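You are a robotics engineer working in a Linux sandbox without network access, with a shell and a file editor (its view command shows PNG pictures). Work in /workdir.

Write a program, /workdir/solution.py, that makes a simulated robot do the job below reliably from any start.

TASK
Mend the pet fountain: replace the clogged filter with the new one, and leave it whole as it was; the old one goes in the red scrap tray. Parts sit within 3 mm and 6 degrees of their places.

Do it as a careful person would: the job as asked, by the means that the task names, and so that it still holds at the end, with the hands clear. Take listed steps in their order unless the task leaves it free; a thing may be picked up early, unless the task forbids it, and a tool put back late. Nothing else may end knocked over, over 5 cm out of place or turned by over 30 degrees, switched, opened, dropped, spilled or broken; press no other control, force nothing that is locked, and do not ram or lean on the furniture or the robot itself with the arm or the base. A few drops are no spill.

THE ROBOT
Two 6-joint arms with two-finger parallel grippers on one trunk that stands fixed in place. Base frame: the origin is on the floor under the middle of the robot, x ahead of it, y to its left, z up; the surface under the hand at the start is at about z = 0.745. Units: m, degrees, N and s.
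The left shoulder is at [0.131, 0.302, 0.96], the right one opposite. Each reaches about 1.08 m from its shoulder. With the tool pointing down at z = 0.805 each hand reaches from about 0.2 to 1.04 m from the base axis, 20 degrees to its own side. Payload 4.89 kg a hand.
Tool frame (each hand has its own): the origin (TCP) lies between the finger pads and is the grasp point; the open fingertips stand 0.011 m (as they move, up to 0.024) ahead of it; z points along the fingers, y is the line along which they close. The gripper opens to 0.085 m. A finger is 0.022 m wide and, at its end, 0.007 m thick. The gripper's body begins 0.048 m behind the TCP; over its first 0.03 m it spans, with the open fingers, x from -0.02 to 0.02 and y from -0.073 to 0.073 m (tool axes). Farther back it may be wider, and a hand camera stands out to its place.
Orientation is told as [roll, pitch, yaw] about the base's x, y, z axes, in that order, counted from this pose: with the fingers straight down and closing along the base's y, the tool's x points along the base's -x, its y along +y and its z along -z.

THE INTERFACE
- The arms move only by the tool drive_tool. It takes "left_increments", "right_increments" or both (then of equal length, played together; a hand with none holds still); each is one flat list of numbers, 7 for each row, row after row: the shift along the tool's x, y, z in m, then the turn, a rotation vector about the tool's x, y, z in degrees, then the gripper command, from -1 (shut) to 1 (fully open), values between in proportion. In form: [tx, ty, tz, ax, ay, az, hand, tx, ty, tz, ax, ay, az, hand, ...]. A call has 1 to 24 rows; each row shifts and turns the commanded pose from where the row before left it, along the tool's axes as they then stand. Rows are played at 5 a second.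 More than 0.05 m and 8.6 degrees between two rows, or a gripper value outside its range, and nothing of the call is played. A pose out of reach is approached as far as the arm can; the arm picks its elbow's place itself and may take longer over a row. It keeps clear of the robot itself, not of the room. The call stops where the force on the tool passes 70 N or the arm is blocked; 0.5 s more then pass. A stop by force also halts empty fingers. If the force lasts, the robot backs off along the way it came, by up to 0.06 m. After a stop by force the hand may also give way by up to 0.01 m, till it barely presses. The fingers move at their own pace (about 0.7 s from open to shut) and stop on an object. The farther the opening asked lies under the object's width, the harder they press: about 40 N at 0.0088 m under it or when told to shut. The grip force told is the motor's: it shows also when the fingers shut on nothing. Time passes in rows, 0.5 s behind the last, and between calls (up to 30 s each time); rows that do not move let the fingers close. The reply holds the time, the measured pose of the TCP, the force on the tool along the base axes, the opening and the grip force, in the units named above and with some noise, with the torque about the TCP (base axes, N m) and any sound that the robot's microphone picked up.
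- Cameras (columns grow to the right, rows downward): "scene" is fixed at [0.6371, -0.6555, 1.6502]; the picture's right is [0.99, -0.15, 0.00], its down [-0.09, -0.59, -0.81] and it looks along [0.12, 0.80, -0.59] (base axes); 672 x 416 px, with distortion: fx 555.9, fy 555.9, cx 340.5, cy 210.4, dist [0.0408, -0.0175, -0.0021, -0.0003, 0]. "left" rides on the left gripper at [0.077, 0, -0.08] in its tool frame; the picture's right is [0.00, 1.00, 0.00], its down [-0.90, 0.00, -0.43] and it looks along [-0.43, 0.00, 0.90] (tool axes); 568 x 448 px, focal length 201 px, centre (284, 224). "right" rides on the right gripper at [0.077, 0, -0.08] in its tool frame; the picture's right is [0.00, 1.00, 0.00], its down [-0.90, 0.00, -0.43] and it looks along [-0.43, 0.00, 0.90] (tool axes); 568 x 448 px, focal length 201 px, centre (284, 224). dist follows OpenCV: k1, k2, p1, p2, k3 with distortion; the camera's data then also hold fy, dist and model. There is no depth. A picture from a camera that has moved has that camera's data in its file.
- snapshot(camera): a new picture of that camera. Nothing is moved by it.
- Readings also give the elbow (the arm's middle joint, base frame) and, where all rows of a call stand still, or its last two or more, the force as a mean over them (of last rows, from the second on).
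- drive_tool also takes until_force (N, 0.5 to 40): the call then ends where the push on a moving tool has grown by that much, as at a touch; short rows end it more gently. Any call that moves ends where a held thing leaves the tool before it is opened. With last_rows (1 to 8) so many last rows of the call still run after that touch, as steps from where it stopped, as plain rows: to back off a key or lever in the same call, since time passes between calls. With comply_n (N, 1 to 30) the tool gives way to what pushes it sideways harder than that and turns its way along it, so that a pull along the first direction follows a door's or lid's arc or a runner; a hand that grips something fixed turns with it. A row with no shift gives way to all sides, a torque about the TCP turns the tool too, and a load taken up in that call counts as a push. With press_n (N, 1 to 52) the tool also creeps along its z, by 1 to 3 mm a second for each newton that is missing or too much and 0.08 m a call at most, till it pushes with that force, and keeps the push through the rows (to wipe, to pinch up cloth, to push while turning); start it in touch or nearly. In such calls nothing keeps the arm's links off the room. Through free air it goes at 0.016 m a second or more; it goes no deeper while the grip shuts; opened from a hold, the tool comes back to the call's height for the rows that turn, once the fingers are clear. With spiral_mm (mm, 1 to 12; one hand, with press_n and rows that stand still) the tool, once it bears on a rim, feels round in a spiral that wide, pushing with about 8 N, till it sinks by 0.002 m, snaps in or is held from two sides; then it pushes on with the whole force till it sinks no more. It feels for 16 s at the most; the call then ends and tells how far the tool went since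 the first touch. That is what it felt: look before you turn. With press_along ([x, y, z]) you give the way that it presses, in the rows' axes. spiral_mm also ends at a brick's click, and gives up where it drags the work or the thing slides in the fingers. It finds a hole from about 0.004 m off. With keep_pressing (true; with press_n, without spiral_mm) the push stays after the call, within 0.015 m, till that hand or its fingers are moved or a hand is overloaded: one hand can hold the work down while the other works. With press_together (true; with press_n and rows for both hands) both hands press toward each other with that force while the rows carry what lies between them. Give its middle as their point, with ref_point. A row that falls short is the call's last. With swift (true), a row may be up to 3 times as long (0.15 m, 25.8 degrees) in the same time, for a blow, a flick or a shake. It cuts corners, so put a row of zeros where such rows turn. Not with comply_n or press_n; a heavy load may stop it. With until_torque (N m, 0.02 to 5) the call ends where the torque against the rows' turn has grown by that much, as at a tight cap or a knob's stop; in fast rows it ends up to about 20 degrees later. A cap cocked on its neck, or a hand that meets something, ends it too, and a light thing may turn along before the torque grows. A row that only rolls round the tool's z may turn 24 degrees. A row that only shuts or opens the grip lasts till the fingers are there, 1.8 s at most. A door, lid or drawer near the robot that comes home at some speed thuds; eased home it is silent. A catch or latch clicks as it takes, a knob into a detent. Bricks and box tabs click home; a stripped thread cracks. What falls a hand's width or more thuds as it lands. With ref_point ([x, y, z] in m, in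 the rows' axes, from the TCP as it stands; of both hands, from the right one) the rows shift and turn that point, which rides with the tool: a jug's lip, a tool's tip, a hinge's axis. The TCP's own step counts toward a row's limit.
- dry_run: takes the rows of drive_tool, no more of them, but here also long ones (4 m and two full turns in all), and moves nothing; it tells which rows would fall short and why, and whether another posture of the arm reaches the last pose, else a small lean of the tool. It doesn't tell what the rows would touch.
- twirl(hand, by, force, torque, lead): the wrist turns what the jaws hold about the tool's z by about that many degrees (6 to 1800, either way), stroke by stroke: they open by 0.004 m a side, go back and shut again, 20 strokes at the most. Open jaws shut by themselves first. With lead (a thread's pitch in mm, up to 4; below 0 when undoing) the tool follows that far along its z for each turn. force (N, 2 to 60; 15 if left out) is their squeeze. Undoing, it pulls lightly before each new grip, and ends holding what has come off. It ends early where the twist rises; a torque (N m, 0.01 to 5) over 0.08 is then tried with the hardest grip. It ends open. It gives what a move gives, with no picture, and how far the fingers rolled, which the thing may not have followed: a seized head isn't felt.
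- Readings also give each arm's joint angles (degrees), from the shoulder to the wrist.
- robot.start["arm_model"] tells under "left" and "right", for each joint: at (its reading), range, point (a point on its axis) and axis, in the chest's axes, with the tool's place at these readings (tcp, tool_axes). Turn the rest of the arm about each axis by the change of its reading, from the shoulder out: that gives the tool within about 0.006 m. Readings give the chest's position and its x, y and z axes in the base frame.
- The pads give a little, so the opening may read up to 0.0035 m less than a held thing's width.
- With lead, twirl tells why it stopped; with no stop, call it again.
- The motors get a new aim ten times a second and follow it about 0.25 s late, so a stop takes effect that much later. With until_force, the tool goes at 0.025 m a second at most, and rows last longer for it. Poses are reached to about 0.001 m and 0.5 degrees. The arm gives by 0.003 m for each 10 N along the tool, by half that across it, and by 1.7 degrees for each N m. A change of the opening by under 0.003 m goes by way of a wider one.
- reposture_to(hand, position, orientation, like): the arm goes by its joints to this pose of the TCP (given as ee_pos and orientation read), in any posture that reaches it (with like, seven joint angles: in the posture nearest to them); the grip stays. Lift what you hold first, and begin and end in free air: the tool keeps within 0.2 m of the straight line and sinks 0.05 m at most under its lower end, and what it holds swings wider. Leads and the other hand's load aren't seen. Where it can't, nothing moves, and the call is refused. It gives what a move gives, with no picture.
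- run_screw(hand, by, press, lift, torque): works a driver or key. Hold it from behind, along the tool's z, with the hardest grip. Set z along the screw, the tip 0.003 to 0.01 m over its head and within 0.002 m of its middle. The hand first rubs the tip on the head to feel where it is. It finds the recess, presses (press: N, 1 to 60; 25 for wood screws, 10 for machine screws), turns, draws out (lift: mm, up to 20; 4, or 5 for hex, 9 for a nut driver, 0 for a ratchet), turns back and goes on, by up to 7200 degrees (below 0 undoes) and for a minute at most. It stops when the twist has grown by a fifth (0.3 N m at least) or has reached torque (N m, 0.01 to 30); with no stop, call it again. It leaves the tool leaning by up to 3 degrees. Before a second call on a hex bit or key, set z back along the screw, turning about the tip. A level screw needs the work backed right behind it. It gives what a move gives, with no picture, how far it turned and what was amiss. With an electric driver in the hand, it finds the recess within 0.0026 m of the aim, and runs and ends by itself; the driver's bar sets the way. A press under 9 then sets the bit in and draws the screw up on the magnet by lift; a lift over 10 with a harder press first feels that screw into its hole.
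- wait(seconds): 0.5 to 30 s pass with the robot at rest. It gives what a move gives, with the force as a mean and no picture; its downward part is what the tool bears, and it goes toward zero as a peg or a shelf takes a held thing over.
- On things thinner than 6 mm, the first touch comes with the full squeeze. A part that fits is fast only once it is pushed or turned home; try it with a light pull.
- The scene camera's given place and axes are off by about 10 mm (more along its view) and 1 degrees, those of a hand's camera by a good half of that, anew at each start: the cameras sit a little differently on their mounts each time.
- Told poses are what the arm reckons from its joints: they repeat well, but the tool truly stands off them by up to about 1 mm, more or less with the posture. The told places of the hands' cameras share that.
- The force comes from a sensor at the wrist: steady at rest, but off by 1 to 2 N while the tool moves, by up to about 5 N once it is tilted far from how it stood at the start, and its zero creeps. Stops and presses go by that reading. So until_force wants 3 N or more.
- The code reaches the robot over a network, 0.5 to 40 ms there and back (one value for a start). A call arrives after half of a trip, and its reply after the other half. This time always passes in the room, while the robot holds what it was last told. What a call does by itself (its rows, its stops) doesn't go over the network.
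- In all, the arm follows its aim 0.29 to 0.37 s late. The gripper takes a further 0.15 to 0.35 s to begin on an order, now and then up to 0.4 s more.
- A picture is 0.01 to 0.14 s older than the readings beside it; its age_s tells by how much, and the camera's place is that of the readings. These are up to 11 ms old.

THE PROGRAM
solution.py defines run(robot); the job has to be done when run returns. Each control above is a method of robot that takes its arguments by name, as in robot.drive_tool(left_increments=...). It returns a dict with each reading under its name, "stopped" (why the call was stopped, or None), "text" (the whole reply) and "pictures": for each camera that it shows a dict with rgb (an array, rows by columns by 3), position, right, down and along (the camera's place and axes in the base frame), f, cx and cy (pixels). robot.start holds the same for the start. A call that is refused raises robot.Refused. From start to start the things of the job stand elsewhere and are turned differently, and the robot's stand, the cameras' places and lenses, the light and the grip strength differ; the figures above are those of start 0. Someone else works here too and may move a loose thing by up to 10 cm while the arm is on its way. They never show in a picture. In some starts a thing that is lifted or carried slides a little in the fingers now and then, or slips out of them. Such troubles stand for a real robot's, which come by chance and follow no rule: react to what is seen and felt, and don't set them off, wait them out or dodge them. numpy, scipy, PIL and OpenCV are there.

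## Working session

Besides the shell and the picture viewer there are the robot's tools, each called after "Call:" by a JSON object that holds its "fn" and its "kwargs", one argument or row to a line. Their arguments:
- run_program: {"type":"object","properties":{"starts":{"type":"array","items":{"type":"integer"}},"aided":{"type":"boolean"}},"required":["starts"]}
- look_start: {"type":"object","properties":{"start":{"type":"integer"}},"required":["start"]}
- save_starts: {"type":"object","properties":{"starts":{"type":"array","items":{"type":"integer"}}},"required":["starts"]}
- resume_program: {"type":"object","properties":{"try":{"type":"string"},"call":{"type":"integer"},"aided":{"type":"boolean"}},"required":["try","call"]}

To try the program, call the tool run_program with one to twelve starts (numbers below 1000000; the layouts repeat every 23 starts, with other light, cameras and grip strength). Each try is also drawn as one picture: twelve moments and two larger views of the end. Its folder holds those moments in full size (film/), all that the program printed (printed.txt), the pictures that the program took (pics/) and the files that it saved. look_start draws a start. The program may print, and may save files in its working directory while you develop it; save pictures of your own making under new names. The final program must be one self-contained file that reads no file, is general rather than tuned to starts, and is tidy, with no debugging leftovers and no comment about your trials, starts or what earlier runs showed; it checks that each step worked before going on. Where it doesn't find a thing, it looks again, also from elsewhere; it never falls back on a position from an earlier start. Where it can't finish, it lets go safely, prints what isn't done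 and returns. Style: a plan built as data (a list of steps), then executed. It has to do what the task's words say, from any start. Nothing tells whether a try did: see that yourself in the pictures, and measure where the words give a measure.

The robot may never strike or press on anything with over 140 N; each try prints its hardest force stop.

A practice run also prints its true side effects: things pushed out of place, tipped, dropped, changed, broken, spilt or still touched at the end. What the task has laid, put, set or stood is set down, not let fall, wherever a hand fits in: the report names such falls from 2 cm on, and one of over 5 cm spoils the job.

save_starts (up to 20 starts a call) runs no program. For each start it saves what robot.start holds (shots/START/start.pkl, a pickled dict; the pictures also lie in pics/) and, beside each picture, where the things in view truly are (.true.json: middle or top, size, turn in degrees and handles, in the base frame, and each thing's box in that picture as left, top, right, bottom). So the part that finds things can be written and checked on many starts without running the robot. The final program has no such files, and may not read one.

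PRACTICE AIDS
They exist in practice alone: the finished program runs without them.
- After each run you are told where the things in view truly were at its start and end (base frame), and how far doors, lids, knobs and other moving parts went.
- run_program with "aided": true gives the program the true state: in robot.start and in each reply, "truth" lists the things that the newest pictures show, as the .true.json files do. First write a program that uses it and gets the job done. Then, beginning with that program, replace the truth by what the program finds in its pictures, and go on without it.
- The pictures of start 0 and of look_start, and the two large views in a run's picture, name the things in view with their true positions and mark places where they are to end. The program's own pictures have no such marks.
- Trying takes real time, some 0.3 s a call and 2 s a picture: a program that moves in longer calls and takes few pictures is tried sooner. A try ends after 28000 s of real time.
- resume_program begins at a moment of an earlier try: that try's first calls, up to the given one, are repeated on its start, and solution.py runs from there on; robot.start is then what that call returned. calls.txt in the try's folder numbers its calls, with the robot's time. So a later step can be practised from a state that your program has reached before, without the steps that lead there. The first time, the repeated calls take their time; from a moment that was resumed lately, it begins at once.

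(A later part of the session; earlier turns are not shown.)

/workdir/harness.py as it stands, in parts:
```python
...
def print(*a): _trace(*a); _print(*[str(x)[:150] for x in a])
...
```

View /workdir/runs/035_start123/film.png

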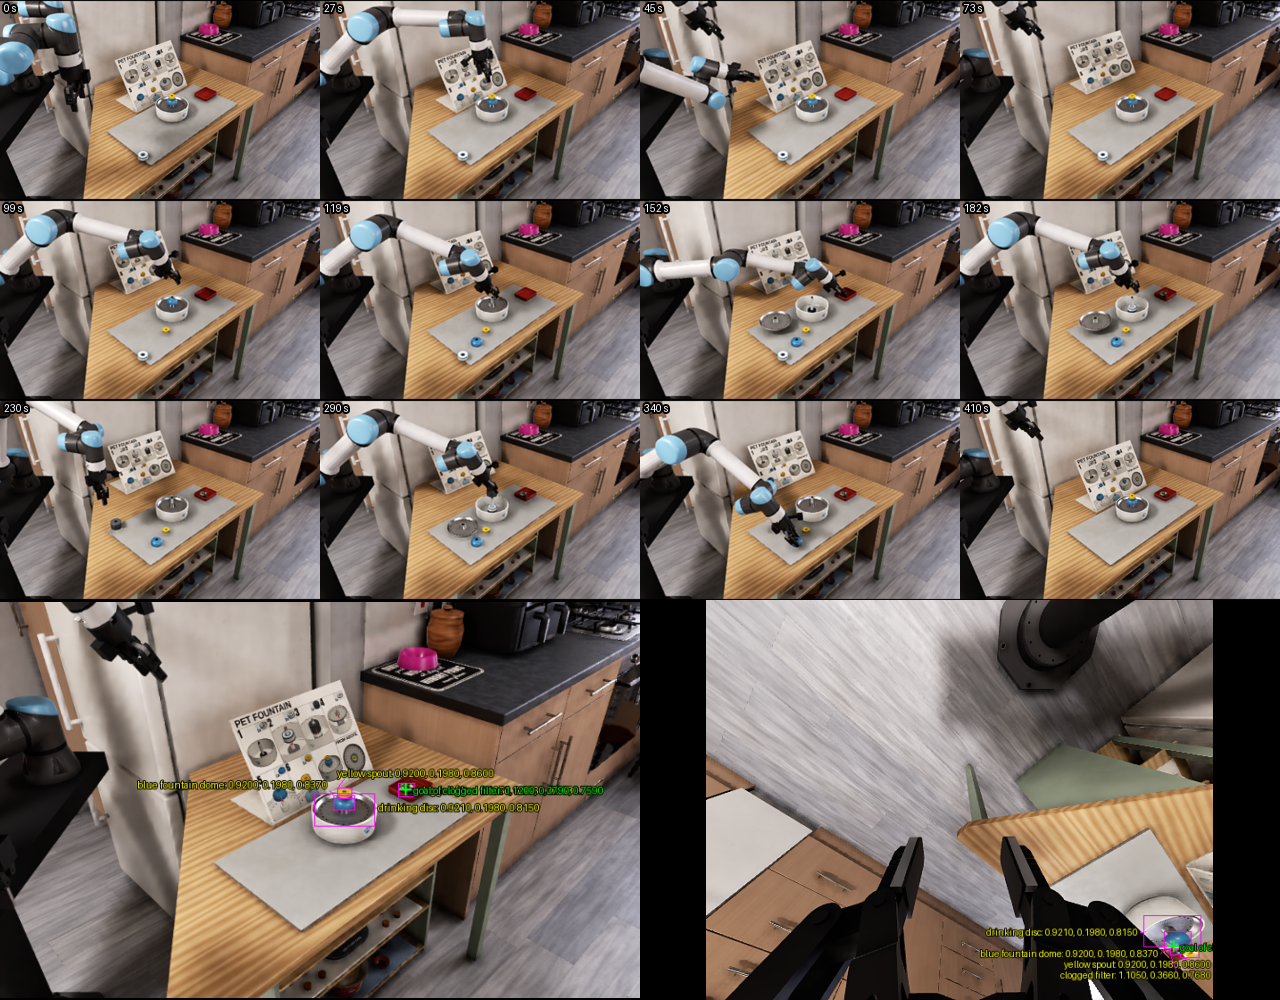

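```bash
cd /workdir && cat src/b_view.py src/d_scene.py
```

```text
# ---------------------------------------------------------------- pictures

class View:
    """One picture of the left hand's camera."""

    def __init__(self, picture, tool, opening, mount, balance):
        self.rgb = np.asarray(picture["rgb"], np.float32) * np.float32(balance)
        self.focal = picture["f"]
        self.middle = np.array([picture["cx"], picture["cy"]]) - 0.5
        self.told_eye = np.array(picture["position"])
        self.told_axes = np.array([picture["right"], picture["down"], picture["along"]])
        self.remount(mount)
        self.free = np.zeros(self.rgb.shape[:2], np.float32)
        self.free[2:-2, 2:-2] = 1
        tcp, axes = tool
        for block in gripper_blocks(round(float(opening), 4)):
            self.hide(tcp + block @ axes.T)

    def remount(self, mount):
        """Correct the told camera by a shift and a turn in its own axes."""
        self.eye = self.told_eye + mount[:3] @ self.told_axes
        self.axes = turned(mount[3:6]) @ self.told_axes

    def mask(self, corners):
        """The pixels of the convex body with these corners."""
        points = np.linspace(corners[:, None], corners, 12).reshape(-1, 3)
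        points = points[(points - self.eye) @ self.axes[2] > 0.015]
        mask = np.zeros_like(self.free)
        if len(points):
            hull = cv2.convexHull(self.pixel(points).round().astype(np.int32))
            cv2.fillConvexPoly(mask, hull, 1)
            cv2.polylines(mask, [hull], True, 1, 3)
        return mask

    def hide(self, corners):
        """Leave a convex body out of all searches."""
        self.free *= 1 - self.mask(corners)

    def pixel(self, points):
        local = (points - self.eye) @ self.axes.T
        return self.middle + self.focal * local[..., :2] / np.maximum(local[..., 2:], 1e-3)

    def onto(self, pixels, z):
        """Where the rays through these pixels meet the height z."""
        rays = (pixels - self.middle) / self.focal @ self.axes[:2] + self.axes[2]
        return self.eye + rays * (z - self.eye[2]) / np.minimum(rays[..., 2:], -1e-3)

    def grain(self, point):
        """The size of a pixel at a point."""
        return max(float((point - self.eye) @ self.axes[2]), 0.05) / self.focal

    def sample(self, image, points, how=cv2.INTER_CUBIC):
        pixels = self.pixel(points).astype(np.float32)
        return cv2.remap(image, pixels[..., 0], pixels[..., 1], how)

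    def sees(self, points):
        return self.sample(self.free, points, cv2.INTER_NEAREST) > 0


def square(middle, half, step):
    """A level grid of points."""
    ticks = np.arange(-round(half / step), round(half / step) + 1) * step
    x, y = np.meshgrid(ticks, ticks)
    return middle + np.stack([x, y, 0 * x], -1)


def ramp(value, low, high):
    return np.clip((value - low) / (high - low), 0, 1)


# Measures of colour that depend little on the light.

def yellowness(rgb):
    return ramp((rgb[..., 1] - rgb[..., 2]) / (rgb[..., 0] + 12), 0.38, 0.5)


def blueness(rgb):
    return ramp(coolness(rgb), 0.17, 0.35)


def redness(rgb):
    return ramp((rgb[..., 0] - rgb[..., 1:].max(-1)) / (rgb[..., 0] + 20), 0.35, 0.5)


def woodness(rgb):
    return ramp((rgb[..., 0] - rgb[..., 2]) / (rgb[..., 0] + 20), 0.17, 0.3)


def darkness(rgb):
    return -np.log(np.maximum(rgb.max(-1), 0) + 20)


def coolness(rgb):
    return (rgb[..., 2] - rgb[..., 0]) / (np.maximum(rgb[..., 2], 0) + 20)


def slateness(rgb):
    return darkness(rgb) + 3 * np.clip(coolness(rgb), -0.15, 0.15) - 1.5 * ramp(coolness(rgb), 0.25, 0.4)


def blue_tint(rgb):
    return ramp(coolness(rgb), -0.03, 0.2)


def green_tint(rgb):
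    return ramp((rgb[..., 1] - rgb[..., 0]) / (rgb[..., 1] + 20), -0.05, 0.2)


def grime(rgb, blotch):
    """How mottled and brown an image is; a blotch is so many pixels wide."""
    dark = darkness(rgb)
    mottle = cv2.GaussianBlur(np.abs(dark - cv2.GaussianBlur(dark, (0, 0), blotch)), (0, 0), blotch / 2)
    brown = ramp((rgb[..., 1] - rgb[..., 2]) / (rgb[..., 1] + 20), 0.03, 0.12)
    return ramp(mottle, 0.03, 0.12) * cv2.blur(brown, (3, 3))


# Each of these takes strips of colour that run outward across a circle, three samples to the
# pixel. It returns a curve that peaks on the circle, and how much each peak is to be trusted.

def outward(strip, pixels):
    return np.roll(strip, -round(3 * pixels), 1)


def colour_step(strip):
    step = np.linalg.norm(outward(strip, 0.7) - outward(strip, -0.7), axis=-1)
    return step / (strip.mean((1, 2))[:, None] + 30)


def edge_of(kind, drop):
    def edge(strip):
        step, inside = colour_step(strip), kind(strip)
        return step, ramp(step, 0.03, 0.15) * ramp(outward(inside, -2) - outward(inside, 2), 0, drop)
    return edge


def slate_edge(strip):
    step, dark, cool = colour_step(strip), darkness(strip), coolness(strip)
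    drops = [ramp(outward(kind, -2) - outward(kind, 2), 0, drop) for kind, drop in ((dark, 0.3), (cool, 0.1))]
    return step, ramp(step, 0.02, 0.1) * np.maximum(*drops)


def light_edge(sign):
    def edge(strip):
        light = strip.mean(-1)
        step = sign * (outward(light, 0.7) - outward(light, -0.7)) / (light.mean(1)[:, None] + 30)
        return step, ramp(step, 0.01, 0.06)
    return edge


def blue_rim(strip):
    step = (outward(strip, -0.7) - outward(strip, 0.7))[..., 0] / (strip.mean((1, 2))[:, None] + 30)
    tint = coolness(strip)
    return step, ramp(step, 0.02, 0.1) * ramp(outward(tint, 0.7) - outward(tint, -2), 0.01, 0.06)


def line_of(kind):
    def line(strip):
        tint = cv2.blur(kind(strip), (3, 1))
        sides = outward(tint, 2.7), outward(tint, -2.7)
        return tint - np.mean(sides, 0), ramp(tint - np.max(sides, 0), 0.02, 0.15)
    return line


def green_edge(strip):
    step = colour_step(strip)
    green = (strip[..., 1] - strip[..., 0]) / (strip[..., 1] + 20)
    return step, ramp(step, 0.05, 0.2) * ramp(outward(green, -1.3) - outward(green, 2), -0.03, 0.05)


# ---------------------------------------------------------------- the things of the job

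@dataclass(frozen=True)
class Part:
    name: str
    seat: float         # its foot above the bowl's foot in the whole fountain
    profile: tuple      # the radii and heights of circles that span it
    waist: float = 0.0  # the width at which it is gripped
    bite: float = 0.0   # the fingers' lowest corner above its foot
    colour: object = None
    circles: tuple = ()     # what is seen from above, if not its outline: profiles, with their finders
    mouths: tuple = ()      # the radius and height of the dark hole in its foot and in its top

    @property
    def radius(self):
        return max(self.profile)[0]

    @property
    def height(self):
        return self.profile[-1][1]

    def hull(self, foot, margin):
        """The corners of a prism round it when it stands there."""
        rim = foot + heading(np.arange(0, 360, 30)) * (self.radius + margin)
        return np.vstack([rim, rim + self.height * UP])

    def depth(self, rise):
        """How far it reaches below its middle when its axis has this upward share."""
        return max(radius * np.sqrt(max(1 - rise ** 2, 0)) - (height - self.height / 2) * rise
                   for radius, height in self.profile)


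def outlined(name, seat, profile, bite, colour, finder, mouths):
    """A part that is found by its outline and gripped where it is widest."""
    return Part(name, seat, profile, round(2 * max(profile)[0], 3), bite, colour, ((profile, finder),), mouths)


SPOUT = outlined("spout", 0.097, ((0.006, 0), (0.0182, 0.0048), (0.0182, 0.0135), (0.015, 0.017)), 0.002,
                 yellowness, edge_of(yellowness, 0.6), ((0.0055, 0), (0.005, 0.0143)))
DOME = outlined("dome", 0.071, ((0.027, 0), (0.027, 0.0098), (0.024, 0.015), (0.02, 0.019), (0.01, 0.023)), 0.0015,
                blueness, edge_of(blueness, 0.6), ((0.007, 0), (0.007, 0.023)))
CAGE = outlined("cage", 0.015, ((0.027, 0), (0.027, 0.034)), 0.012, slateness, slate_edge, (None, (0.0075, 0.034)))
DISC = Part("disc", 0.049, ((0.078, 0), (0.078, 0.004), (0.016, 0.022)), 0.032, 0.006)
OLD_FILTER = Part("clogged filter", 0.027, ((0.023, 0), (0.023, 0.018)), 0.046, 0.002,
                  green_tint, ((((0.023, 0.018),), green_edge),))
NEW_FILTER = Part("new filter", 0.027, ((0.023, 0), (0.023, 0.018)), 0.046, 0.002,
                  blue_tint, ((((0.0212, 0.018),), blue_rim),))
BOWL = Part("bowl", 0.0, ((0.087, 0), (0.087, 0.062)),
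            circles=((((0.086, 0.062),), light_edge(-1)), (((0.0815, 0.062),), light_edge(1))))
FILTERS = (OLD_FILTER, NEW_FILTER)      # alike at both ends, with a coloured rim on each
PARTS = (*FILTERS, CAGE, DISC, DOME, SPOUT)

POST_HEIGHT = 0.105
CARRY_Z = BOARD_Z + POST_HEIGHT + 0.015
HOLE_RING, HOLE_HEIGHT, HOLE_COUNT = 0.062, 0.0035, 24
SPOUT_MOUTH = 0.0143
SLOT_COUNT = 18


@dataclass
class Sighting:
    place: np.ndarray
    quality: float          # how well it fits what is seen, from 0 to 1
    axis: tuple = (0.0, 0.0, 1.0)

    def middle(self, part):
        return self.place + part.height / 2 * np.array(self.axis)

    def reversed(self, part):
        return Sighting(self.place + part.height * np.array(self.axis), self.quality, -np.array(self.axis))

    def tilt(self):
        return float(np.degrees(np.arccos(np.clip(self.axis[2], -1, 1))))

# ---------------------------------------------------------------- finding the flat things

@dataclass
class Frame:
    """The place and turn of a thing that stands level."""
    place: np.ndarray
    yaw: float

    def axes(self):
        return np.stack([heading(self.yaw), heading(self.yaw + 90), UP], 1)

    def at(self, local):
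        return self.place + np.asarray(local) @ self.axes().T

    def local(self, points):
        return (points - self.place) @ self.axes()

    def toward(self, goal, share):
        return Frame(self.place + share * (goal.place - self.place), self.yaw + share * (goal.yaw - self.yaw))


def rectangle(half_x, half_y, z):
    return np.array([(-half_x, -half_y, z), (half_x, -half_y, z), (half_x, half_y, z), (-half_x, half_y, z)])


# The faces of each thing in its own frame, which lies on the table.
BOARD = [rectangle(0.33, 0.16, 0.01)]
TRAY = [rectangle(0.055, 0.045, 0.032), rectangle(0.055, 0.045, 0.011)]
LEAFLET = [np.array([(-0.21, -0.095, 0.0), (0.21, -0.095, 0.0), (0.21, 0.058, 0.265), (-0.21, 0.058, 0.265)]),
           rectangle(0.21, 0.096, 0.002)]


def edge_pairs(faces, margin):
    """Points just inside and just outside the edges of some rectangles."""
    pairs = []
    for corners in faces:
        for start, end in zip(corners, np.roll(corners, -1, 0)):
            out = (start + end) / 2 - corners.mean(0)
            out *= margin / np.linalg.norm(out)
            pairs += [(point - out, point + out) for point in np.linspace(start, end, 14)[1:-1]]
    return np.array(pairs)


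def fit_frame(views, kind, faces, places, yaws, coarse):
    """The frame in which the faces' edges best part the pixels of a kind from the others."""
    def scorer(margin, blur):
        images = [cv2.GaussianBlur(kind(view.rgb), (0, 0), blur) for view in views]
        pairs = edge_pairs(faces, margin)

        def score(places, yaw):
            points = places[:, None] + Frame(np.zeros(3), yaw).at(pairs.reshape(-1, 3))
            total = 0
            for view, image in zip(views, images):
                value, seen = view.sample(image, points, cv2.INTER_LINEAR), view.sees(points)
                total += ((value[:, ::2] - value[:, 1::2]) * (seen[:, ::2] & seen[:, 1::2])).mean(1)
            return total / len(views)
        return score

    rough = scorer(coarse, 2)
    scores = np.array([rough(places, yaw) for yaw in yaws])
    turn, spot = np.unravel_index(scores.argmax(), scores.shape)
    pose, steps = np.r_[places[spot, :2], yaws[turn]], [coarse / 2, coarse / 2, 2]
    for score in (rough, scorer(0.004, 1)):
        pose, worth = climb(lambda pose: score(at_height(pose, TABLE_Z)[None], pose[2])[0], pose, steps)
    return Frame(at_height(pose, TABLE_Z), float(pose[2])), worth


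def not_wood(rgb):
    return 1 - woodness(rgb)


def find_board(views):
    places = square(np.array([0.8, 0.2, TABLE_Z]), 0.45, 0.025).reshape(-1, 3)
    board, score = fit_frame(views, not_wood, BOARD, places, np.arange(-45, 135, 5), 0.02)
    return board if score > 0.25 else None


def find_leaflet(views, board):
    places = square(board.at([0, 0.45, 0]), 0.35, 0.02).reshape(-1, 3)
    places = places[board.local(places)[:, 1] > 0.2]
    leaflet, score = fit_frame(views, not_wood, LEAFLET, places, board.yaw + np.arange(-40, 41, 5), 0.018)
    return leaflet if score > 0.15 else None


def find_tray(views, board):
    points = square(board.at([0, 0, 0.03]), 0.5, 0.005)
    red = sum(view.sample(redness(view.rgb), points) * view.sees(points) for view in views)
    red = cv2.blur(red, (15, 15)) * (np.abs(board.local(points)[..., 1]) < 0.3)
    places = square(at_height(points[np.unravel_index(red.argmax(), red.shape)], TABLE_Z), 0.03, 0.006)
    tray, score = fit_frame(views, redness, TRAY, places.reshape(-1, 3), board.yaw + np.arange(-90, 90, 10), 0.008)
    return tray if score > 0.15 else None


def find_fountain(view, board):
    """Roughly where the fountain stands, by its yellow spout."""
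    points = square(at_height(board.place, BOARD_Z + SPOUT.seat + SPOUT.height), 0.35, 0.002)
    yellow = cv2.GaussianBlur(view.sample(yellowness(view.rgb), points) * view.sees(points), (0, 0), 5)
    blue = cv2.blur(view.sample(blueness(view.rgb), points), (41, 41))
    score = yellow * (blue > 0.03) * (np.abs(board.local(points)[..., 1]) < 0.16)
    top = np.unravel_index(score.argmax(), score.shape)
    return at_height(points[top], BOARD_Z) if score[top] > 0.12 else None


def table_depth(views, board):
    """How far the table reaches behind the board's middle."""
    along, back = np.meshgrid(np.arange(-0.15, 0.3, 0.01), np.arange(0.3, 0.9, 0.004))
    points = board.at(np.stack([along, back, 0 * back], -1))
    seen = sum(view.sees(points) for view in views).sum(1)
    wood = sum(view.sample(woodness(view.rgb), points) * view.sees(points) for view in views).sum(1)
    return float(back[np.cumsum(wood - 0.5 * seen).argmax(), 0])


def grey_balance(view, board):
    """The factors that make the board grey."""
    points = board.at(square(np.array([-0.2, 0.0, 0.01]), 0.1, 0.004))
    colour = np.median(view.sample(view.rgb, points)[view.sees(points)], 0)
    return colour.mean() / colour


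# ---------------------------------------------------------------- calibrating the camera

def spout_mouth(view, guess):
    """The pixel of the dark mouth in the yellow spout, or None."""
    points = square(guess, 0.045, 0.001)
    yellow = cv2.GaussianBlur(view.sample(yellowness(view.rgb), points) * view.sees(points), (0, 0), 9)
    if yellow.max() < 0.2:
        return None
    points = square(points[np.unravel_index(yellow.argmax(), yellow.shape)], 0.012, 0.00025)
    red = view.sample(view.rgb, points)[..., 0].copy()
    pit = cv2.GaussianBlur(red, (0, 0), 20) - cv2.GaussianBlur(red, (0, 0), 10)
    return view.pixel(points[np.unravel_index(pit.argmax(), pit.shape)])


def adjust_mount(views, unknowns, mouths, holes, scale):
    """Fit the mount, the mouth's place and the disc's pose to these pixels; errors beyond the scale fade."""
    def misfit(unknowns):
        for view in views:
            view.remount(unknowns[:6])
        errors = [0.3 * (view.pixel(unknowns[6:9]) - pixel) for view, pixel in mouths]
        errors += [view.pixel(disc_holes(unknowns[9:])[found]) - pixels for view, found, pixels in holes]
        errors = np.vstack(errors)
        faded = errors / np.sqrt(1 + (errors ** 2).sum(1, keepdims=True) / scale ** 2)
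        return np.r_[unknowns[:3] * 40, unknowns[3:6] * 20, faded.ravel()]

    unknowns = least_squares(misfit, unknowns, x_scale="jac").x
    for view in views:
        view.remount(unknowns[:6])
    return unknowns


def fit_mount(views, bowl):
    """The camera's true mount and the disc's place, from pictures of the whole fountain, or None."""
    def holes(pose, slack):
        return [(view, *match_holes(view, spots, pose, slack)[:2]) for view, spots in zip(views, dots)]

    def share_found(pose, slack):
        return np.mean([found.mean() for _, found, _ in holes(pose, slack)])

    dots, mouth = [dark_dots(view) for view in views], bowl + (SPOUT.seat + SPOUT_MOUTH) * UP
    mouths = [(view, pixel) for view in views if (pixel := spout_mouth(view, mouth)) is not None]
    if len(mouths) < 5:
        return None
    unknowns = np.r_[np.zeros(6), mouth]
    for scale in (6, 3, 1.5, 0.7, 0.4):
        unknowns = adjust_mount(views, unknowns, mouths, [], scale)
    disc = unknowns[6:9] - (SPOUT.seat + SPOUT_MOUTH - DISC.seat) * UP
    poses = [np.r_[disc, turn, 0, 0] for turn in np.arange(0, 360 / HOLE_COUNT)]
    unknowns = np.r_[unknowns, max(poses, key=lambda pose: share_found(pose, 0.002))]
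    for slack, scale in ((0.005, 3), (0.004, 1.5), (0.002, 0.6)):
        unknowns = adjust_mount(views, unknowns, mouths, holes(unknowns[9:], slack), scale)
    return (unknowns[:6], unknowns[9:12]) if share_found(unknowns[9:], 0.001) > 0.62 else None
```

```bash
cd /workdir && cat src/c_parts.py; python - <<'EOF'
import ast,re
s=open('/workdir/solution.py').read(); t=ast.parse(s)
names=[n.name for n in ast.walk(t) if isinstance(n,(ast.FunctionDef,ast.ClassDef))]
names+=[x.id for n in t.body if isinstance(n,ast.Assign) for g in n.targets for x in ast.walk(g) if isinstance(x,ast.Name)]
print('unused:',[n for n in names if len(re.findall(r'\b%s\b'%n,s))<2])
EOF
```

```text
# ---------------------------------------------------------------- finding round parts

SPOKES = heading(np.arange(0, 360, 5.0))


def outline(view, foot, profile):
    """For each spoke, the point of a turned body that is seen farthest out."""
    radius, height = np.array(profile).T
    drop = view.eye[2] - foot[2]
    reach = (radius * drop + (SPOKES @ (foot - view.eye))[:, None] * height) / (drop - height)
    widest = reach.argmax(1)
    return foot + SPOKES * radius[widest, None] + UP * height[widest, None]


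def trace(view, points, spokes, finder, margin):
    """Search for an edge along a spoke through each point. Returns those in sight, their misfits and weights."""
    step = view.grain(points.mean(0)) / 3
    half = int(np.ceil(margin / step))
    offsets = np.arange(-half - 12, half + 13) * step
    strips = points[:, None] + spokes[:, None] * offsets[:, None]
    curve, trust = finder(view.sample(view.rgb, strips))
    free = view.sees(strips)
    before, after = np.roll(curve, 1, 1), np.roll(curve, -1, 1)
    peaks = (curve > before) & (curve >= after) & (np.abs(offsets) <= half * step) & free
    worth = peaks * trust * (1 - 0.5 * (offsets / (half * step)) ** 2)
    best = np.arange(len(spokes)), worth.argmax(1)
    bend = np.minimum(before[best] - 2 * curve[best] + after[best], -1e-9)
    misfit = offsets[best[1]] + step * np.clip((before[best] - after[best]) / (2 * bend), -1, 1)
    seen = free[:, half + 9:half + 16].all(1)
    return points[seen], spokes[seen], misfit[seen], (peaks * trust)[best][seen]


def robust_change(rows, misfit, trust, grain, width, stiffness, drawn):
    """Solve rows @ change = misfit, heedless of outliers and drawn toward a change with some stiffness."""
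    change = np.zeros(rows.shape[1])
    for scale in np.geomspace(width, 0.0002, 6):
        weight = trust / (1 + ((misfit - rows @ change) / np.maximum(scale, 0.5 * grain)) ** 2) ** 2 / grain ** 2
        weighted = rows.T * weight
        change = np.linalg.solve(weighted @ rows + np.diag(stiffness), weighted @ misfit + stiffness * drawn)
    return change


def fit_circles(views, part, guess, doubt, margin):
    """Fit a part's place to its circles in some views; doubt is that of the guess's height."""
    foot, quality = np.array(guess, float), 0.0
    pairs = [(view, circle) for view in views for circle in part.circles]
    for width in (margin, margin / 2, 0.002, 0.0015):
        rows, misfits, trusts, grains = [], [], [], []
        for index, (view, (profile, finder)) in enumerate(pairs):
            grain = view.grain(foot + part.height * UP)
            circle = outline(view, foot, profile)
            points, spokes, misfit, trust = trace(view, circle, SPOKES, finder, max(width, 2 * grain))
            if len(points) < 16:
                return Sighting(foot, 0.0)
            sight = points - view.eye
            row = np.zeros((len(points), 3 + len(pairs)))
            row[:, :2] = spokes[:, :2]
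            row[:, 2] = (spokes * sight).sum(1) / -sight[:, 2]
            row[:, 3 + index] = 1
            rows.append(row)
            misfits.append(misfit)
            trusts.append(trust)
            grains.append(np.full(len(points), grain))
        owner = np.concatenate([np.full(len(row), i // len(part.circles)) for i, row in enumerate(rows)])
        row, misfit, trust, grain = map(np.concatenate, (rows, misfits, trusts, grains))
        stiffness = 1 / np.array([0.01, 0.01, doubt] + [0.0002] * len(pairs)) ** 2
        drawn = np.r_[0, 0, guess[2] - foot[2], np.zeros(len(pairs))]
        change = robust_change(row, misfit, trust, grain, width, stiffness, drawn)
        foot = foot + change[:3]
        if foot[2] + part.height > min(view.eye[2] for view in views) - 0.04:
            return Sighting(foot, 0.0)
        good = (np.abs(misfit - row @ change) < np.maximum(0.0006, 0.8 * grain)) * ramp(trust, 0.1, 0.5)
        quality = min(good[owner == i].mean() for i in range(len(views)))
    return Sighting(foot, float(quality))


def face(view, foot, part):
    """Colours from the part's top, between its hole and its rim."""
    radii = np.linspace(0.55, 0.8, 4) * part.radius
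    points = foot + part.height * UP * (0.7 if part is DOME else 1) + SPOKES[:, None] * radii[:, None]
    return view.sample(view.rgb, points)[view.sees(points)]


def looks_like(view, foot, part):
    """Whether the top of what stands there has the part's colour and texture."""
    if part is BOWL:
        return True
    colours = face(view, foot, part)
    if len(colours) < 60:
        return False
    if part is SPOUT or part is DOME:
        return part.colour(colours).mean() > 0.65
    light = colours.mean(1)
    mottled = np.median(np.abs(np.diff(light))) / (light.mean() + 10)
    cool = np.median(coolness(colours))
    if part is OLD_FILTER:
        return mottled > 0.09 and cool < -0.07
    return mottled < 0.09 and (0.02 < cool < 0.22 if part is CAGE else abs(cool) < 0.16)


def dark_dots(view):
    """The pixels of all small round dark spots."""
    light = cv2.GaussianBlur(np.log(view.rgb.mean(2) + 20), (0, 0), 1.3)
    xx, yy, xy = (cv2.Sobel(light, -1, a, b) for a, b in ((2, 0), (0, 2), (1, 1)))
    mean, split = (xx + yy) / 2, np.hypot((xx - yy) / 2, xy)
    round_ = mean - split
    peaks = (round_ == cv2.dilate(round_, np.ones((5, 5)))) & (round_ > 0.012) & (split < 0.6 * mean)
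    y, x = np.nonzero(peaks & (view.free > 0))
    shifts = [(a - b) / (2 * np.minimum(a - 2 * mean[y, x] + b, -1e-9))
              for a, b in ((mean[y, x - 1], mean[y, x + 1]), (mean[y - 1, x], mean[y + 1, x]))]
    return np.stack([x, y], 1) + np.clip(np.stack(shifts, 1), -1, 1)


def disc_holes(pose):
    """The holes of a disc with this place, turn, and tilt as a rotation vector."""
    ring = HOLE_RING * heading(pose[3] + np.arange(HOLE_COUNT) * 360 / HOLE_COUNT) + HOLE_HEIGHT * UP
    return pose[:3] + Rotation.from_rotvec([pose[4], pose[5], 0]).apply(ring)


def match_holes(view, dots, pose, slack):
    """Which holes have a dot within the slack, those dots, and how many holes are in sight."""
    holes = disc_holes(pose)
    gaps = np.linalg.norm(view.pixel(holes)[:, None] - dots, axis=2)
    seen = view.sees(holes[None])[0]
    found = seen & (gaps.min(1) * view.grain(pose[:3]) < slack)
    return found, dots[gaps.argmin(1)[found]], int(seen.sum())


def fit_disc(view, guess, span, doubt):
    """Find the disc by its ring of holes, within span of the guess."""
    dots, starts, step = dark_dots(view), [], 0.002
    if len(dots) < 8:
        return Sighting(guess, 0.0)
    for z in guess[2] + 0.005 * np.arange(-round(2 * doubt / 0.005), round(2 * doubt / 0.005) + 1):
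        spots = view.onto(dots, z + HOLE_HEIGHT)
        spots = spots[apart(spots, guess) < span + HOLE_RING + 0.005]
        middles = square(at_height(guess, z), span, step)
        cells = ((spots[:, None] - HOLE_RING * heading(np.arange(0, 360, 1.0)) - middles[0, 0]) / step)
        cells = cells[..., :2].round().astype(int).reshape(-1, 2)
        inside = ((cells >= 0) & (cells < len(middles))).all(1)
        phases = np.tile(np.exp(1j * np.radians(HOLE_COUNT * np.arange(0, 360, 1.0))), len(spots))
        votes = np.zeros(middles.shape[:2], complex)
        np.add.at(votes, (cells[inside, 1], cells[inside, 0]), phases[inside])
        votes = cv2.blur(votes.real, (2, 2)) + 1j * cv2.blur(votes.imag, (2, 2))
        top = np.unravel_index(np.abs(votes).argmax(), votes.shape)
        turn = np.degrees(np.angle(votes[top])) / HOLE_COUNT
        starts.append((abs(votes[top]), np.r_[middles[top] - FLAT * step / 2, turn, 0, 0]))
    best = Sighting(guess, 0.0)
    for _, pose in sorted(starts, key=lambda start: -start[0])[:3]:
        for slack in (0.005, 0.004, 0.003, 0.002):
            found, pixels, _ = match_holes(view, dots, pose, slack)
            if found.sum() < 7:
                break
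            pose = least_squares(
                lambda p: np.r_[(view.pixel(disc_holes(p)[found]) - pixels).ravel(), 3 * p[4:]],
                pose, loss="soft_l1", f_scale=0.4, x_scale=[1e-3, 1e-3, 1e-3, 1, 0.01, 0.01]).x
        else:
            found, _, in_sight = match_holes(view, dots, pose, 0.0012)
            quality = found.sum() / max(in_sight, 10)
            if quality > best.quality:
                best = Sighting(pose[:3], quality, turned([*pose[4:], 0])[:, 2])
    return best


def likely_places(view, part, guess, span, count, standing=True):
    """The places within span of the guess where the picture is most like the part."""
    step = 0.001 if span < 0.05 else 0.002
    level = {DOME: 0.3, CAGE: 0.8}.get(part, 1.0) * part.height
    points = square(guess + level * UP, span + part.radius + 0.012, step)
    rgb, seen = view.sample(view.rgb, points, cv2.INTER_LINEAR), view.sees(points).astype(np.float32)
    around = np.linalg.norm(square(np.zeros(3), part.radius + 0.012, step), axis=-1)

    def mean(image, low, high):
        band = ((around >= low) & (around <= high)).astype(np.float32)
        weight = cv2.filter2D(seen, -1, band / band.sum())
        return cv2.filter2D(image * seen, -1, band / band.sum()) / np.maximum(weight, 0.05), weight

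    def contrast(image, inner, outer):
        (first, weight), (second, _) = mean(image, *inner), mean(image, *outer)
        return (first - second) * ramp(weight, 0.2, 0.5)

    edge = part.radius
    body, beyond = (0.45 * edge, edge - 0.001), (edge + 0.002, edge + 0.008)
    if part is BOWL:
        light, rim = -darkness(rgb), (0.082, 0.0855)
        score = contrast(light, rim, (0.077, 0.081)) + contrast(light, rim, (0.087, 0.091))
    elif part is NEW_FILTER and standing:
        tint, rim = blue_tint(rgb), (edge - 0.002, edge + 0.001)
        score = np.minimum(contrast(tint, rim, (0.014, 0.018)), contrast(tint, rim, beyond))
    elif part is NEW_FILTER:
        tint = cv2.morphologyEx(blue_tint(rgb), cv2.MORPH_TOPHAT, np.ones((round(0.01 / step),) * 2))
        score = contrast(tint, (0, edge + 0.002), (edge + 0.005, edge + 0.012))
    else:
        likeness = grime(rgb, 0.004 / step) if part is OLD_FILTER else part.colour(rgb)
        score = contrast(likeness, body if standing and part is not CAGE else (0, edge), beyond)
    score[apart(points, guess) > span] = -1
    places = []
    for _ in range(count):
        top = np.unravel_index(score.argmax(), score.shape)
        if score[top] > 0:
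            places.append(points[top] - level * UP)
            score[apart(points, points[top]) < (0.012 if standing else 0.03)] = -1
    return places


ENOUGH = {BOWL: 0.45, OLD_FILTER: 0.25, SPOUT: 0.45}       # their edges are faint or often hidden


def sight(view, part, guess, span, doubt):
    """The part standing within span of the guess, or None."""
    if part is DISC:
        sightings = [fit_disc(view, guess, span, doubt)]
    else:
        places = [guess] + likely_places(view, part, guess, span, 2 if span < 0.05 else 6)
        sightings = [fit_circles([view], part, place, doubt, 0.005) for place in places]
        sightings = [s for s in sightings if s.quality > 0 and looks_like(view, s.place, part)]
    sightings = [s for s in sightings if s.quality > ENOUGH.get(part, 0.6)]
    return max(sightings, key=lambda s: s.quality, default=None)


# ---------------------------------------------------------------- finding parts that have fallen

def across(axis):
    """Unit vectors all round an axis."""
    first = np.cross(axis, UP if abs(axis[2]) < 0.9 else heading(0))
    first /= np.linalg.norm(first)
    return SPOKES[::2, :2] @ np.array([first, np.cross(axis, first)])


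def unit(vectors):
    return vectors / np.maximum(np.linalg.norm(vectors, axis=-1, keepdims=True), 1e-9)


def contour(view, part, middle, axis):
    """Points on a part's outline, or on the visible rims of a filter, and the spokes across that line."""
    round_ = across(axis)
    if part in FILTERS:
        ends, radial = np.repeat([[1], [-1]], len(round_), 0) * axis, np.vstack([round_, round_])
        points = middle + 0.0223 * radial + 0.008 * ends
        facing = np.maximum(*[(way * unit(view.eye - points)).sum(1) for way in (ends, radial)]) > 0.1
        points, along = points[facing], np.cross(axis, radial[facing])
    else:
        corners = np.vstack([middle + radius * round_ + (z - part.height / 2) * axis for radius, z in part.profile])
        pixels = view.pixel(corners).astype(np.float32)
        hull = cv2.convexHull(pixels, returnPoints=False)[:, 0]
        hull = np.r_[hull, hull[0]]
        run = np.r_[0, np.linalg.norm(np.diff(pixels[hull], axis=0), axis=1).cumsum()]
        side, share = np.divmod(np.interp(np.linspace(0, run[-1], 49)[:-1], run, np.arange(len(run))), 1)
        along = np.diff(corners[hull], axis=0)[side.astype(int)]
        points = corners[hull[side.astype(int)]] + share[:, None] * along
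    return points, unit(np.cross(along, points - view.eye))


def fit_contours(views, part, middle, axis):
    """Fit a part that lies anyhow to its contours in some views."""
    finder = line_of(part.colour) if part in FILTERS else part.circles[0][1]
    for width in (0.005, 0.004, 0.003, 0.002, 0.002):
        traces = [trace(view, *contour(view, part, middle, axis), finder, width) for view in views]
        grain = np.concatenate([np.full(len(found[0]), view.grain(middle)) for view, found in zip(views, traces)])
        points, spokes, misfit, trust = map(np.concatenate, zip(*traces))
        rows = np.hstack([spokes, np.cross(points - middle, spokes)])
        change = robust_change(rows, misfit, trust, grain, width, 1 / np.repeat([0.003, 0.15], 3) ** 2, 0)
        middle, axis = middle + change[:3], turned(change[3:]) @ axis
    good = ramp(trust, 0.1, 0.5) / (1 + ((misfit - rows @ change) / (0.7 * grain)) ** 2)
    return Sighting(middle - part.height / 2 * axis, good.sum() / max(len(good), 36 * len(views)), axis)


def fit_lying(views, part, guess):
    """The likeliest way in which a part lies near the guess, but for which end is which."""
    images = [cv2.GaussianBlur(part.colour(view.rgb), (0, 0), 0.0015 / view.grain(guess)) for view in views]
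    offsets = (0, -0.004, 0.004) if part in FILTERS else (-0.0025, 0.0025)

    def score(middles, axis):
        total, middle = 0, middles.mean(0)
        for view, image in zip(views, images):
            points, spokes = contour(view, part, middle, axis)
            points = points + (middles - middle)[:, None]
            on, *off = (view.sample(image, points + offset * spokes, cv2.INTER_LINEAR) for offset in offsets)
            total += (np.minimum(on - np.max(off, 0), 0.8) * view.sees(points)).mean(1)
        return total

    leans = ((0, 1), (30, 6), (60, 12), (90, 12), (120, 12), (150, 6), (180, 1))
    layers = [square(views[0].onto(views[0].pixel(guess), z), 0.015, 0.003).reshape(-1, 3)
              for z in np.arange(TABLE_Z + 0.008, CARRY_Z + 0.01, 0.006)]
    starts = []
    for tilt, count in leans[:4] if part in FILTERS or part is CAGE else leans:
        for azimuth in np.arange(count) * 360 / count:
            axis = -leaning(azimuth, tilt)[:, 2]
            scores = np.concatenate([score(layer, axis) for layer in layers])
            starts.append((scores.max() + (tilt % 180 == 0), np.vstack(layers)[scores.argmax()], axis))
    starts.sort(key=lambda start: -start[0])
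    return max((fit_contours(views, part, *start[1:]) for start in starts[:10]), key=lambda seen: seen.quality)


def fit_slots(views, middle):
    """How the cage lies near a place, by the slots in its wall, but for which end is which."""
    def slots(view):
        width = int(0.004 / view.grain(middle)) + 2
        lines = cv2.morphologyEx(darkness(view.rgb), cv2.MORPH_TOPHAT, np.ones((width, width)))
        return cv2.GaussianBlur(np.minimum(lines, 0.5), (0, 0), 0.001 / view.grain(middle)) * view.free

    def ripple(pose):
        axes, total = leaning(*pose[3:]), 0
        radial = SPOKES @ axes.T
        wall = pose[:3] + CAGE.radius * radial + np.linspace(-0.009, 0.009, 7)[:, None, None] * axes[:, 2]
        for view, image in zip(views, images):
            facing = ramp(radial @ unit(view.eye - pose[:3]), 0.2, 0.5)
            total += abs(np.fft.fft(view.sample(image, wall, cv2.INTER_LINEAR).mean(0) * facing)[SLOT_COUNT])
        return total / len(views)

    images = [slots(view) for view in views]
    starts = [np.r_[middle, azimuth, tilt] for tilt in range(0, 91, 15) for azimuth in range(0, 360, 15)]
    fits = [climb(ripple, start, [0.004] * 3 + [12, 12]) for start in sorted(starts, key=ripple)[-4:]]
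    pose, worth = max(fits, key=lambda fit: fit[1])
    axis = -leaning(*pose[3:])[:, 2]
    quality = (min(worth / 1.3, 1.0) + fit_contours(views, CAGE, pose[:3], axis).quality) / 2
    return Sighting(pose[:3] - CAGE.height / 2 * axis, quality, axis)


def fit_tilted_disc(view, guess, span):
    """Find the disc, however it leans, by seeing it from cameras that lean with it."""
    sightings = [fit_disc(view, guess, span, 0.02)]
    for turn in (turned(np.radians(20) * spoke) for spoke in SPOKES[::9]):
        tilted = copy(view)
        tilted.eye, tilted.axes = guess + (view.eye - guess) @ turn, view.axes @ turn
        seen = fit_disc(tilted, guess, span, 0.025)
        sightings.append(Sighting(guess + turn @ (seen.place - guess), seen.quality, turn @ seen.axis))
    return max(sightings, key=lambda seen: seen.quality)


def mouths_match(views, part, seen):
    """How well the holes in a part's ends are seen where they should be; an end without one is neutral."""
    def shade(view, radius, height):
        return darkness(view.sample(view.rgb, seen.place + height * seen.axis + radius * across(seen.axis)[None]))

    def match(view, radius, height):
        return np.tanh(4 * (shade(view, radius - 0.0015, height) - shade(view, radius + 0.0015, height))).mean()

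    neutral = 0.38
    matches = [match(view, *mouth) if mouth else neutral for view in views for end, mouth in zip((-1, 1), part.mouths)
               if end * seen.axis @ unit(view.eye - seen.middle(part)) > 0.25]
    return np.mean(matches or neutral)


def fit_fallen(views, part, guess):
    """How a part lies near the guess, with its top at the right end."""
    seen = fit_lying(views, part, guess)
    if part in FILTERS:
        return seen if seen.axis[2] > 0 else seen.reversed(part)
    if part is CAGE:
        seen = fit_slots(views, seen.middle(part))
    other = seen.reversed(part) if part is CAGE else fit_contours(views, part, seen.middle(part), -seen.axis)
    return max(seen, other, key=lambda seen: seen.quality + mouths_match(views, part, seen))


def fallen_guesses(view, part, middle):
    """Where a part may be lying round a place, as far as one view tells."""
    if part is DISC:
        return [fit_tilted_disc(view, middle + 0.03 * UP, 0.2)]
    places = likely_places(view, part, middle, 0.25, 2, standing=False)
    return [fit_lying([view], part, place + part.height / 2 * UP) for place in places]

unused: []
```

Call:
{"fn": "run_program", "kwargs": {
  "starts": [135,136,137,138,139,140,141,142,143,144,145,146]
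}}

```text
start 135: the program ran to its end; ended at 293 s after 198 calls; force stops 0; side effects: none; picture: runs/036_start135/film.png
truly, at the start (base frame, m): new filter middle [0.764, -0.048, 0.764], turned -66.0 degrees; drinking disc middle [0.884, 0.233, 0.815], turned 45.0 degrees; blue fountain dome middle [0.884, 0.233, 0.837], turned 45.0 degrees; yellow spout middle [0.884, 0.233, 0.86], turned 45.0 degrees; pet scrap top [1.085, 0.414, 0.759], turned 45.0 degrees; pet fountain leaflet middle [0.684, 0.434, 0.878], turned 41.0 degrees
truly, at the end (base frame, m): drinking disc middle [0.884, 0.234, 0.815], turned 54.0 degrees; blue fountain dome middle [0.884, 0.233, 0.837], turned 56.0 degrees; yellow spout middle [0.884, 0.233, 0.86], turned 45.0 degrees; clogged filter middle [1.069, 0.401, 0.768], turned 50.0 degrees; pet scrap top [1.084, 0.414, 0.759], turned 45.0 degrees
The fountain is whole, with the new filter; the clogged one lies in the scrap tray.

start 136: the program ran to its end; ended at 317 s after 226 calls; force stops 0; side effects: none; picture: runs/036_start136/film.png
truly, at the start (base frame, m): new filter middle [0.66, 0.052, 0.764], turned 64.0 degrees; drinking disc middle [0.884, 0.233, 0.815], turned 45.0 degrees; blue fountain dome middle [0.884, 0.233, 0.837], turned 45.0 degrees; yellow spout middle [0.884, 0.233, 0.86], turned 45.0 degrees; pet scrap top [1.085, 0.414, 0.759], turned 45.0 degrees
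truly, at the end (base frame, m): drinking disc middle [0.884, 0.233, 0.815], turned 41.0 degrees; blue fountain dome middle [0.884, 0.233, 0.837], turned 44.0 degrees; yellow spout middle [0.884, 0.233, 0.86], turned 44.0 degrees; clogged filter middle [1.069, 0.399, 0.768], turned 50.0 degrees; pet scrap top [1.085, 0.414, 0.759], turned 45.0 degrees
The fountain is whole, with the new filter; the clogged one lies in the scrap tray.

start 137: the program ran to its end; ended at 334 s after 223 calls; force stops 0; side effects: none; picture: runs/036_start137/film.png
truly, at the start (base frame, m): new filter middle [0.765, -0.017, 0.764], turned 145.0 degrees; drinking disc middle [0.884, 0.233, 0.815], turned 45.0 degrees; blue fountain dome middle [0.884, 0.233, 0.837], turned 45.0 degrees; yellow spout middle [0.884, 0.233, 0.86], turned 45.0 degrees; pet scrap top [1.085, 0.414, 0.759], turned 45.0 degrees; pet fountain leaflet middle [0.662, 0.454, 0.878], turned 53.0 degrees
truly, at the end (base frame, m): drinking disc middle [0.885, 0.233, 0.815], turned 54.0 degrees; blue fountain dome middle [0.883, 0.233, 0.837], turned 43.0 degrees; yellow spout middle [0.884, 0.233, 0.86], turned 47.0 degrees; clogged filter middle [1.069, 0.399, 0.768], turned 50.0 degrees; pet scrap top [1.085, 0.414, 0.759], turned 45.0 degrees
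The fountain is whole, with the new filter; the clogged one lies in the scrap tray.

start 138: the program ran to its end; ended at 229 s after 180 calls; force stops 0; side effects: none; picture: runs/036_start138/film.png
truly, at the start (base frame, m): new filter middle [0.508, 0.173, 0.754], turned -21.0 degrees; drinking disc middle [0.742, 0.445, 0.815], turned 45.0 degrees; blue fountain dome middle [0.742, 0.445, 0.837], turned 45.0 degrees; yellow spout middle [0.742, 0.445, 0.86], turned 45.0 degrees; pet scrap top [0.944, 0.626, 0.759], turned 45.0 degrees; pet fountain leaflet middle [0.592, 0.775, 0.878], turned 55.0 degrees; pet fountain bowl middle [0.742, 0.445, 0.807], turned 45.0 degrees
truly, at the end (base frame, m): drinking disc middle [0.743, 0.445, 0.815], turned 46.0 degrees; blue fountain dome middle [0.742, 0.445, 0.837], turned 45.0 degrees; yellow spout middle [0.742, 0.445, 0.86], turned 34.0 degrees; clogged filter middle [0.93, 0.611, 0.768], turned 50.0 degrees; pet scrap top [0.944, 0.626, 0.759], turned 45.0 degrees
Again: push the spout home, as the spout has moved.
The fountain is whole, with the new filter; the clogged one lies in the scrap tray.

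start 139: the program ran to its end; ended at 332 s after 223 calls; force stops 0; side effects: none; picture: runs/036_start139/film.png
truly, at the start (base frame, m): new filter middle [0.717, 0.045, 0.764], turned 49.0 degrees; drinking disc middle [0.884, 0.233, 0.815], turned 45.0 degrees; blue fountain dome middle [0.884, 0.233, 0.837], turned 45.0 degrees; yellow spout middle [0.884, 0.233, 0.86], turned 45.0 degrees; pet scrap top [1.085, 0.414, 0.759], turned 45.0 degrees
truly, at the end (base frame, m): drinking disc middle [0.884, 0.233, 0.815], turned 44.0 degrees; blue fountain dome middle [0.884, 0.233, 0.837], turned 46.0 degrees; yellow spout middle [0.884, 0.233, 0.86], turned 47.0 degrees; clogged filter middle [1.069, 0.4, 0.768], turned 50.0 degrees; pet scrap top [1.084, 0.414, 0.759], turned 45.0 degrees
The fountain is whole, with the new filter; the clogged one lies in the scrap tray.

start 140: the program ran to its end; ended at 337 s after 229 calls; force stops 0; side effects: none; picture: runs/036_start140/film.png
truly, at the start (base frame, m): new filter middle [0.695, 0.111, 0.764], turned 45.0 degrees; drinking disc middle [0.884, 0.233, 0.815], turned 45.0 degrees; blue fountain dome middle [0.884, 0.233, 0.837], turned 45.0 degrees; yellow spout middle [0.884, 0.233, 0.86], turned 45.0 degrees; pet scrap top [1.085, 0.414, 0.759], turned 45.0 degrees
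truly, at the end (base frame, m): drinking disc middle [0.884, 0.234, 0.815], turned 44.0 degrees; blue fountain dome middle [0.885, 0.234, 0.837], turned -35.0 degrees; yellow spout middle [0.884, 0.233, 0.86], turned 44.0 degrees; clogged filter middle [1.071, 0.397, 0.768], turned 50.0 degrees; pet scrap top [1.085, 0.414, 0.759], turned 45.0 degrees
The fountain is whole, with the new filter; the clogged one lies in the scrap tray.

start 141: the program ran to its end; ended at 348 s after 231 calls; force stops 0; side effects: none; picture: runs/036_start141/film.png
truly, at the start (base frame, m): new filter middle [0.668, 0.024, 0.764], turned -165.0 degrees; drinking disc middle [0.884, 0.233, 0.815], turned 45.0 degrees; blue fountain dome middle [0.884, 0.233, 0.837], turned 45.0 degrees; yellow spout middle [0.884, 0.233, 0.86], turned 45.0 degrees; pet scrap top [1.085, 0.414, 0.759], turned 45.0 degrees; pet fountain leaflet middle [0.684, 0.499, 0.878], turned 51.0 degrees
truly, at the end (base frame, m): drinking disc middle [0.884, 0.233, 0.815], turned 47.0 degrees; blue fountain dome middle [0.884, 0.233, 0.837], turned 45.0 degrees; yellow spout middle [0.884, 0.233, 0.86], turned 45.0 degrees; clogged filter middle [1.069, 0.399, 0.768], turned 50.0 degrees; pet scrap top [1.085, 0.414, 0.759], turned 45.0 degrees
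The fountain is whole, with the new filter; the clogged one lies in the scrap tray.

start 142: the program ran to its end; ended at 297 s after 204 calls; force stops 0; side effects: none; picture: runs/036_start142/film.png
truly, at the start (base frame, m): new filter middle [0.701, 0.062, 0.764], turned 31.0 degrees; drinking disc middle [0.884, 0.233, 0.815], turned 45.0 degrees; blue fountain dome middle [0.884, 0.233, 0.837], turned 45.0 degrees; yellow spout middle [0.884, 0.233, 0.86], turned 45.0 degrees; pet scrap top [1.085, 0.414, 0.759], turned 45.0 degrees
truly, at the end (base frame, m): drinking disc middle [0.884, 0.234, 0.815], turned 45.0 degrees; blue fountain dome middle [0.884, 0.233, 0.837], turned 44.0 degrees; yellow spout middle [0.884, 0.233, 0.86], turned 47.0 degrees; clogged filter middle [1.071, 0.399, 0.768], turned 50.0 degrees; pet scrap top [1.085, 0.414, 0.759], turned 45.0 degrees
The fountain is whole, with the new filter; the clogged one lies in the scrap tray.

start 143: the program ran to its end; ended at 296 s after 196 calls; force stops 0; side effects: none; picture: runs/036_start143/film.png
truly, at the start (base frame, m): new filter middle [0.778, -0.074, 0.764], turned -173.0 degrees; drinking disc middle [0.884, 0.233, 0.815], turned 45.0 degrees; blue fountain dome middle [0.884, 0.233, 0.837], turned 45.0 degrees; yellow spout middle [0.884, 0.233, 0.86], turned 45.0 degrees; pet scrap top [1.085, 0.414, 0.759], turned 45.0 degrees
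truly, at the end (base frame, m): drinking disc middle [0.884, 0.233, 0.815], turned 52.0 degrees; blue fountain dome middle [0.884, 0.233, 0.837], turned 34.0 degrees; yellow spout middle [0.884, 0.233, 0.86], turned 46.0 degrees; clogged filter middle [1.069, 0.4, 0.768], turned 50.0 degrees; pet scrap top [1.084, 0.415, 0.759], turned 45.0 degrees
The fountain is whole, with the new filter; the clogged one lies in the scrap tray.

start 144: the program ran to its end; ended at 303 s after 200 calls; force stops 0; side effects: none; picture: runs/036_start144/film.png
truly, at the start (base frame, m): new filter middle [0.766, 0.063, 0.764], turned 59.0 degrees; drinking disc middle [0.884, 0.233, 0.815], turned 45.0 degrees; blue fountain dome middle [0.884, 0.233, 0.837], turned 45.0 degrees; yellow spout middle [0.884, 0.233, 0.86], turned 45.0 degrees; pet scrap top [1.085, 0.414, 0.759], turned 45.0 degrees
truly, at the end (base frame, m): drinking disc middle [0.884, 0.234, 0.815], turned 54.0 degrees; blue fountain dome middle [0.884, 0.234, 0.837], turned 43.0 degrees; yellow spout middle [0.884, 0.234, 0.86], turned 44.0 degrees; clogged filter middle [1.071, 0.401, 0.768], turned 50.0 degrees; pet scrap top [1.084, 0.415, 0.759], turned 45.0 degrees
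The fountain is whole, with the new filter; the clogged one lies in the scrap tray.

start 145: the program ran to its end; ended at 310 s after 202 calls; force stops 0; side effects: none; picture: runs/036_start145/film.png
truly, at the start (base frame, m): new filter middle [0.703, 0.042, 0.764], turned 131.0 degrees; drinking disc middle [0.884, 0.233, 0.815], turned 45.0 degrees; blue fountain dome middle [0.884, 0.233, 0.837], turned 45.0 degrees; yellow spout middle [0.884, 0.233, 0.86], turned 45.0 degrees; pet scrap top [1.085, 0.414, 0.759], turned 45.0 degrees
truly, at the end (base frame, m): drinking disc middle [0.884, 0.232, 0.815], turned 45.0 degrees; blue fountain dome middle [0.884, 0.232, 0.837], turned 44.0 degrees; yellow spout middle [0.884, 0.232, 0.86], turned 44.0 degrees; clogged filter middle [1.071, 0.397, 0.768], turned 50.0 degrees; pet scrap top [1.085, 0.414, 0.759], turned 45.0 degrees
The fountain is whole, with the new filter; the clogged one lies in the scrap tray.

start 146: the program ran to its end; ended at 306 s after 202 calls; force stops 0; side effects: none; picture: runs/036_start146/film.png
truly, at the start (base frame, m): new filter middle [0.789, -0.129, 0.764], turned 132.0 degrees; drinking disc middle [0.919, 0.198, 0.815], turned 45.0 degrees; blue fountain dome middle [0.919, 0.198, 0.837], turned 45.0 degrees; yellow spout middle [0.919, 0.198, 0.86], turned 45.0 degrees; pet scrap top [1.121, 0.378, 0.759], turned 45.0 degrees
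truly, at the end (base frame, m): drinking disc middle [0.919, 0.198, 0.815], turned 58.0 degrees; blue fountain dome middle [0.92, 0.197, 0.837], turned 45.0 degrees; yellow spout middle [0.919, 0.198, 0.86], turned 45.0 degrees; clogged filter middle [1.105, 0.368, 0.768], turned 43.0 degrees; pet scrap top [1.118, 0.381, 0.759], turned 44.0 degrees
The fountain is whole, with the new filter; the clogged one lies in the scrap tray.
```

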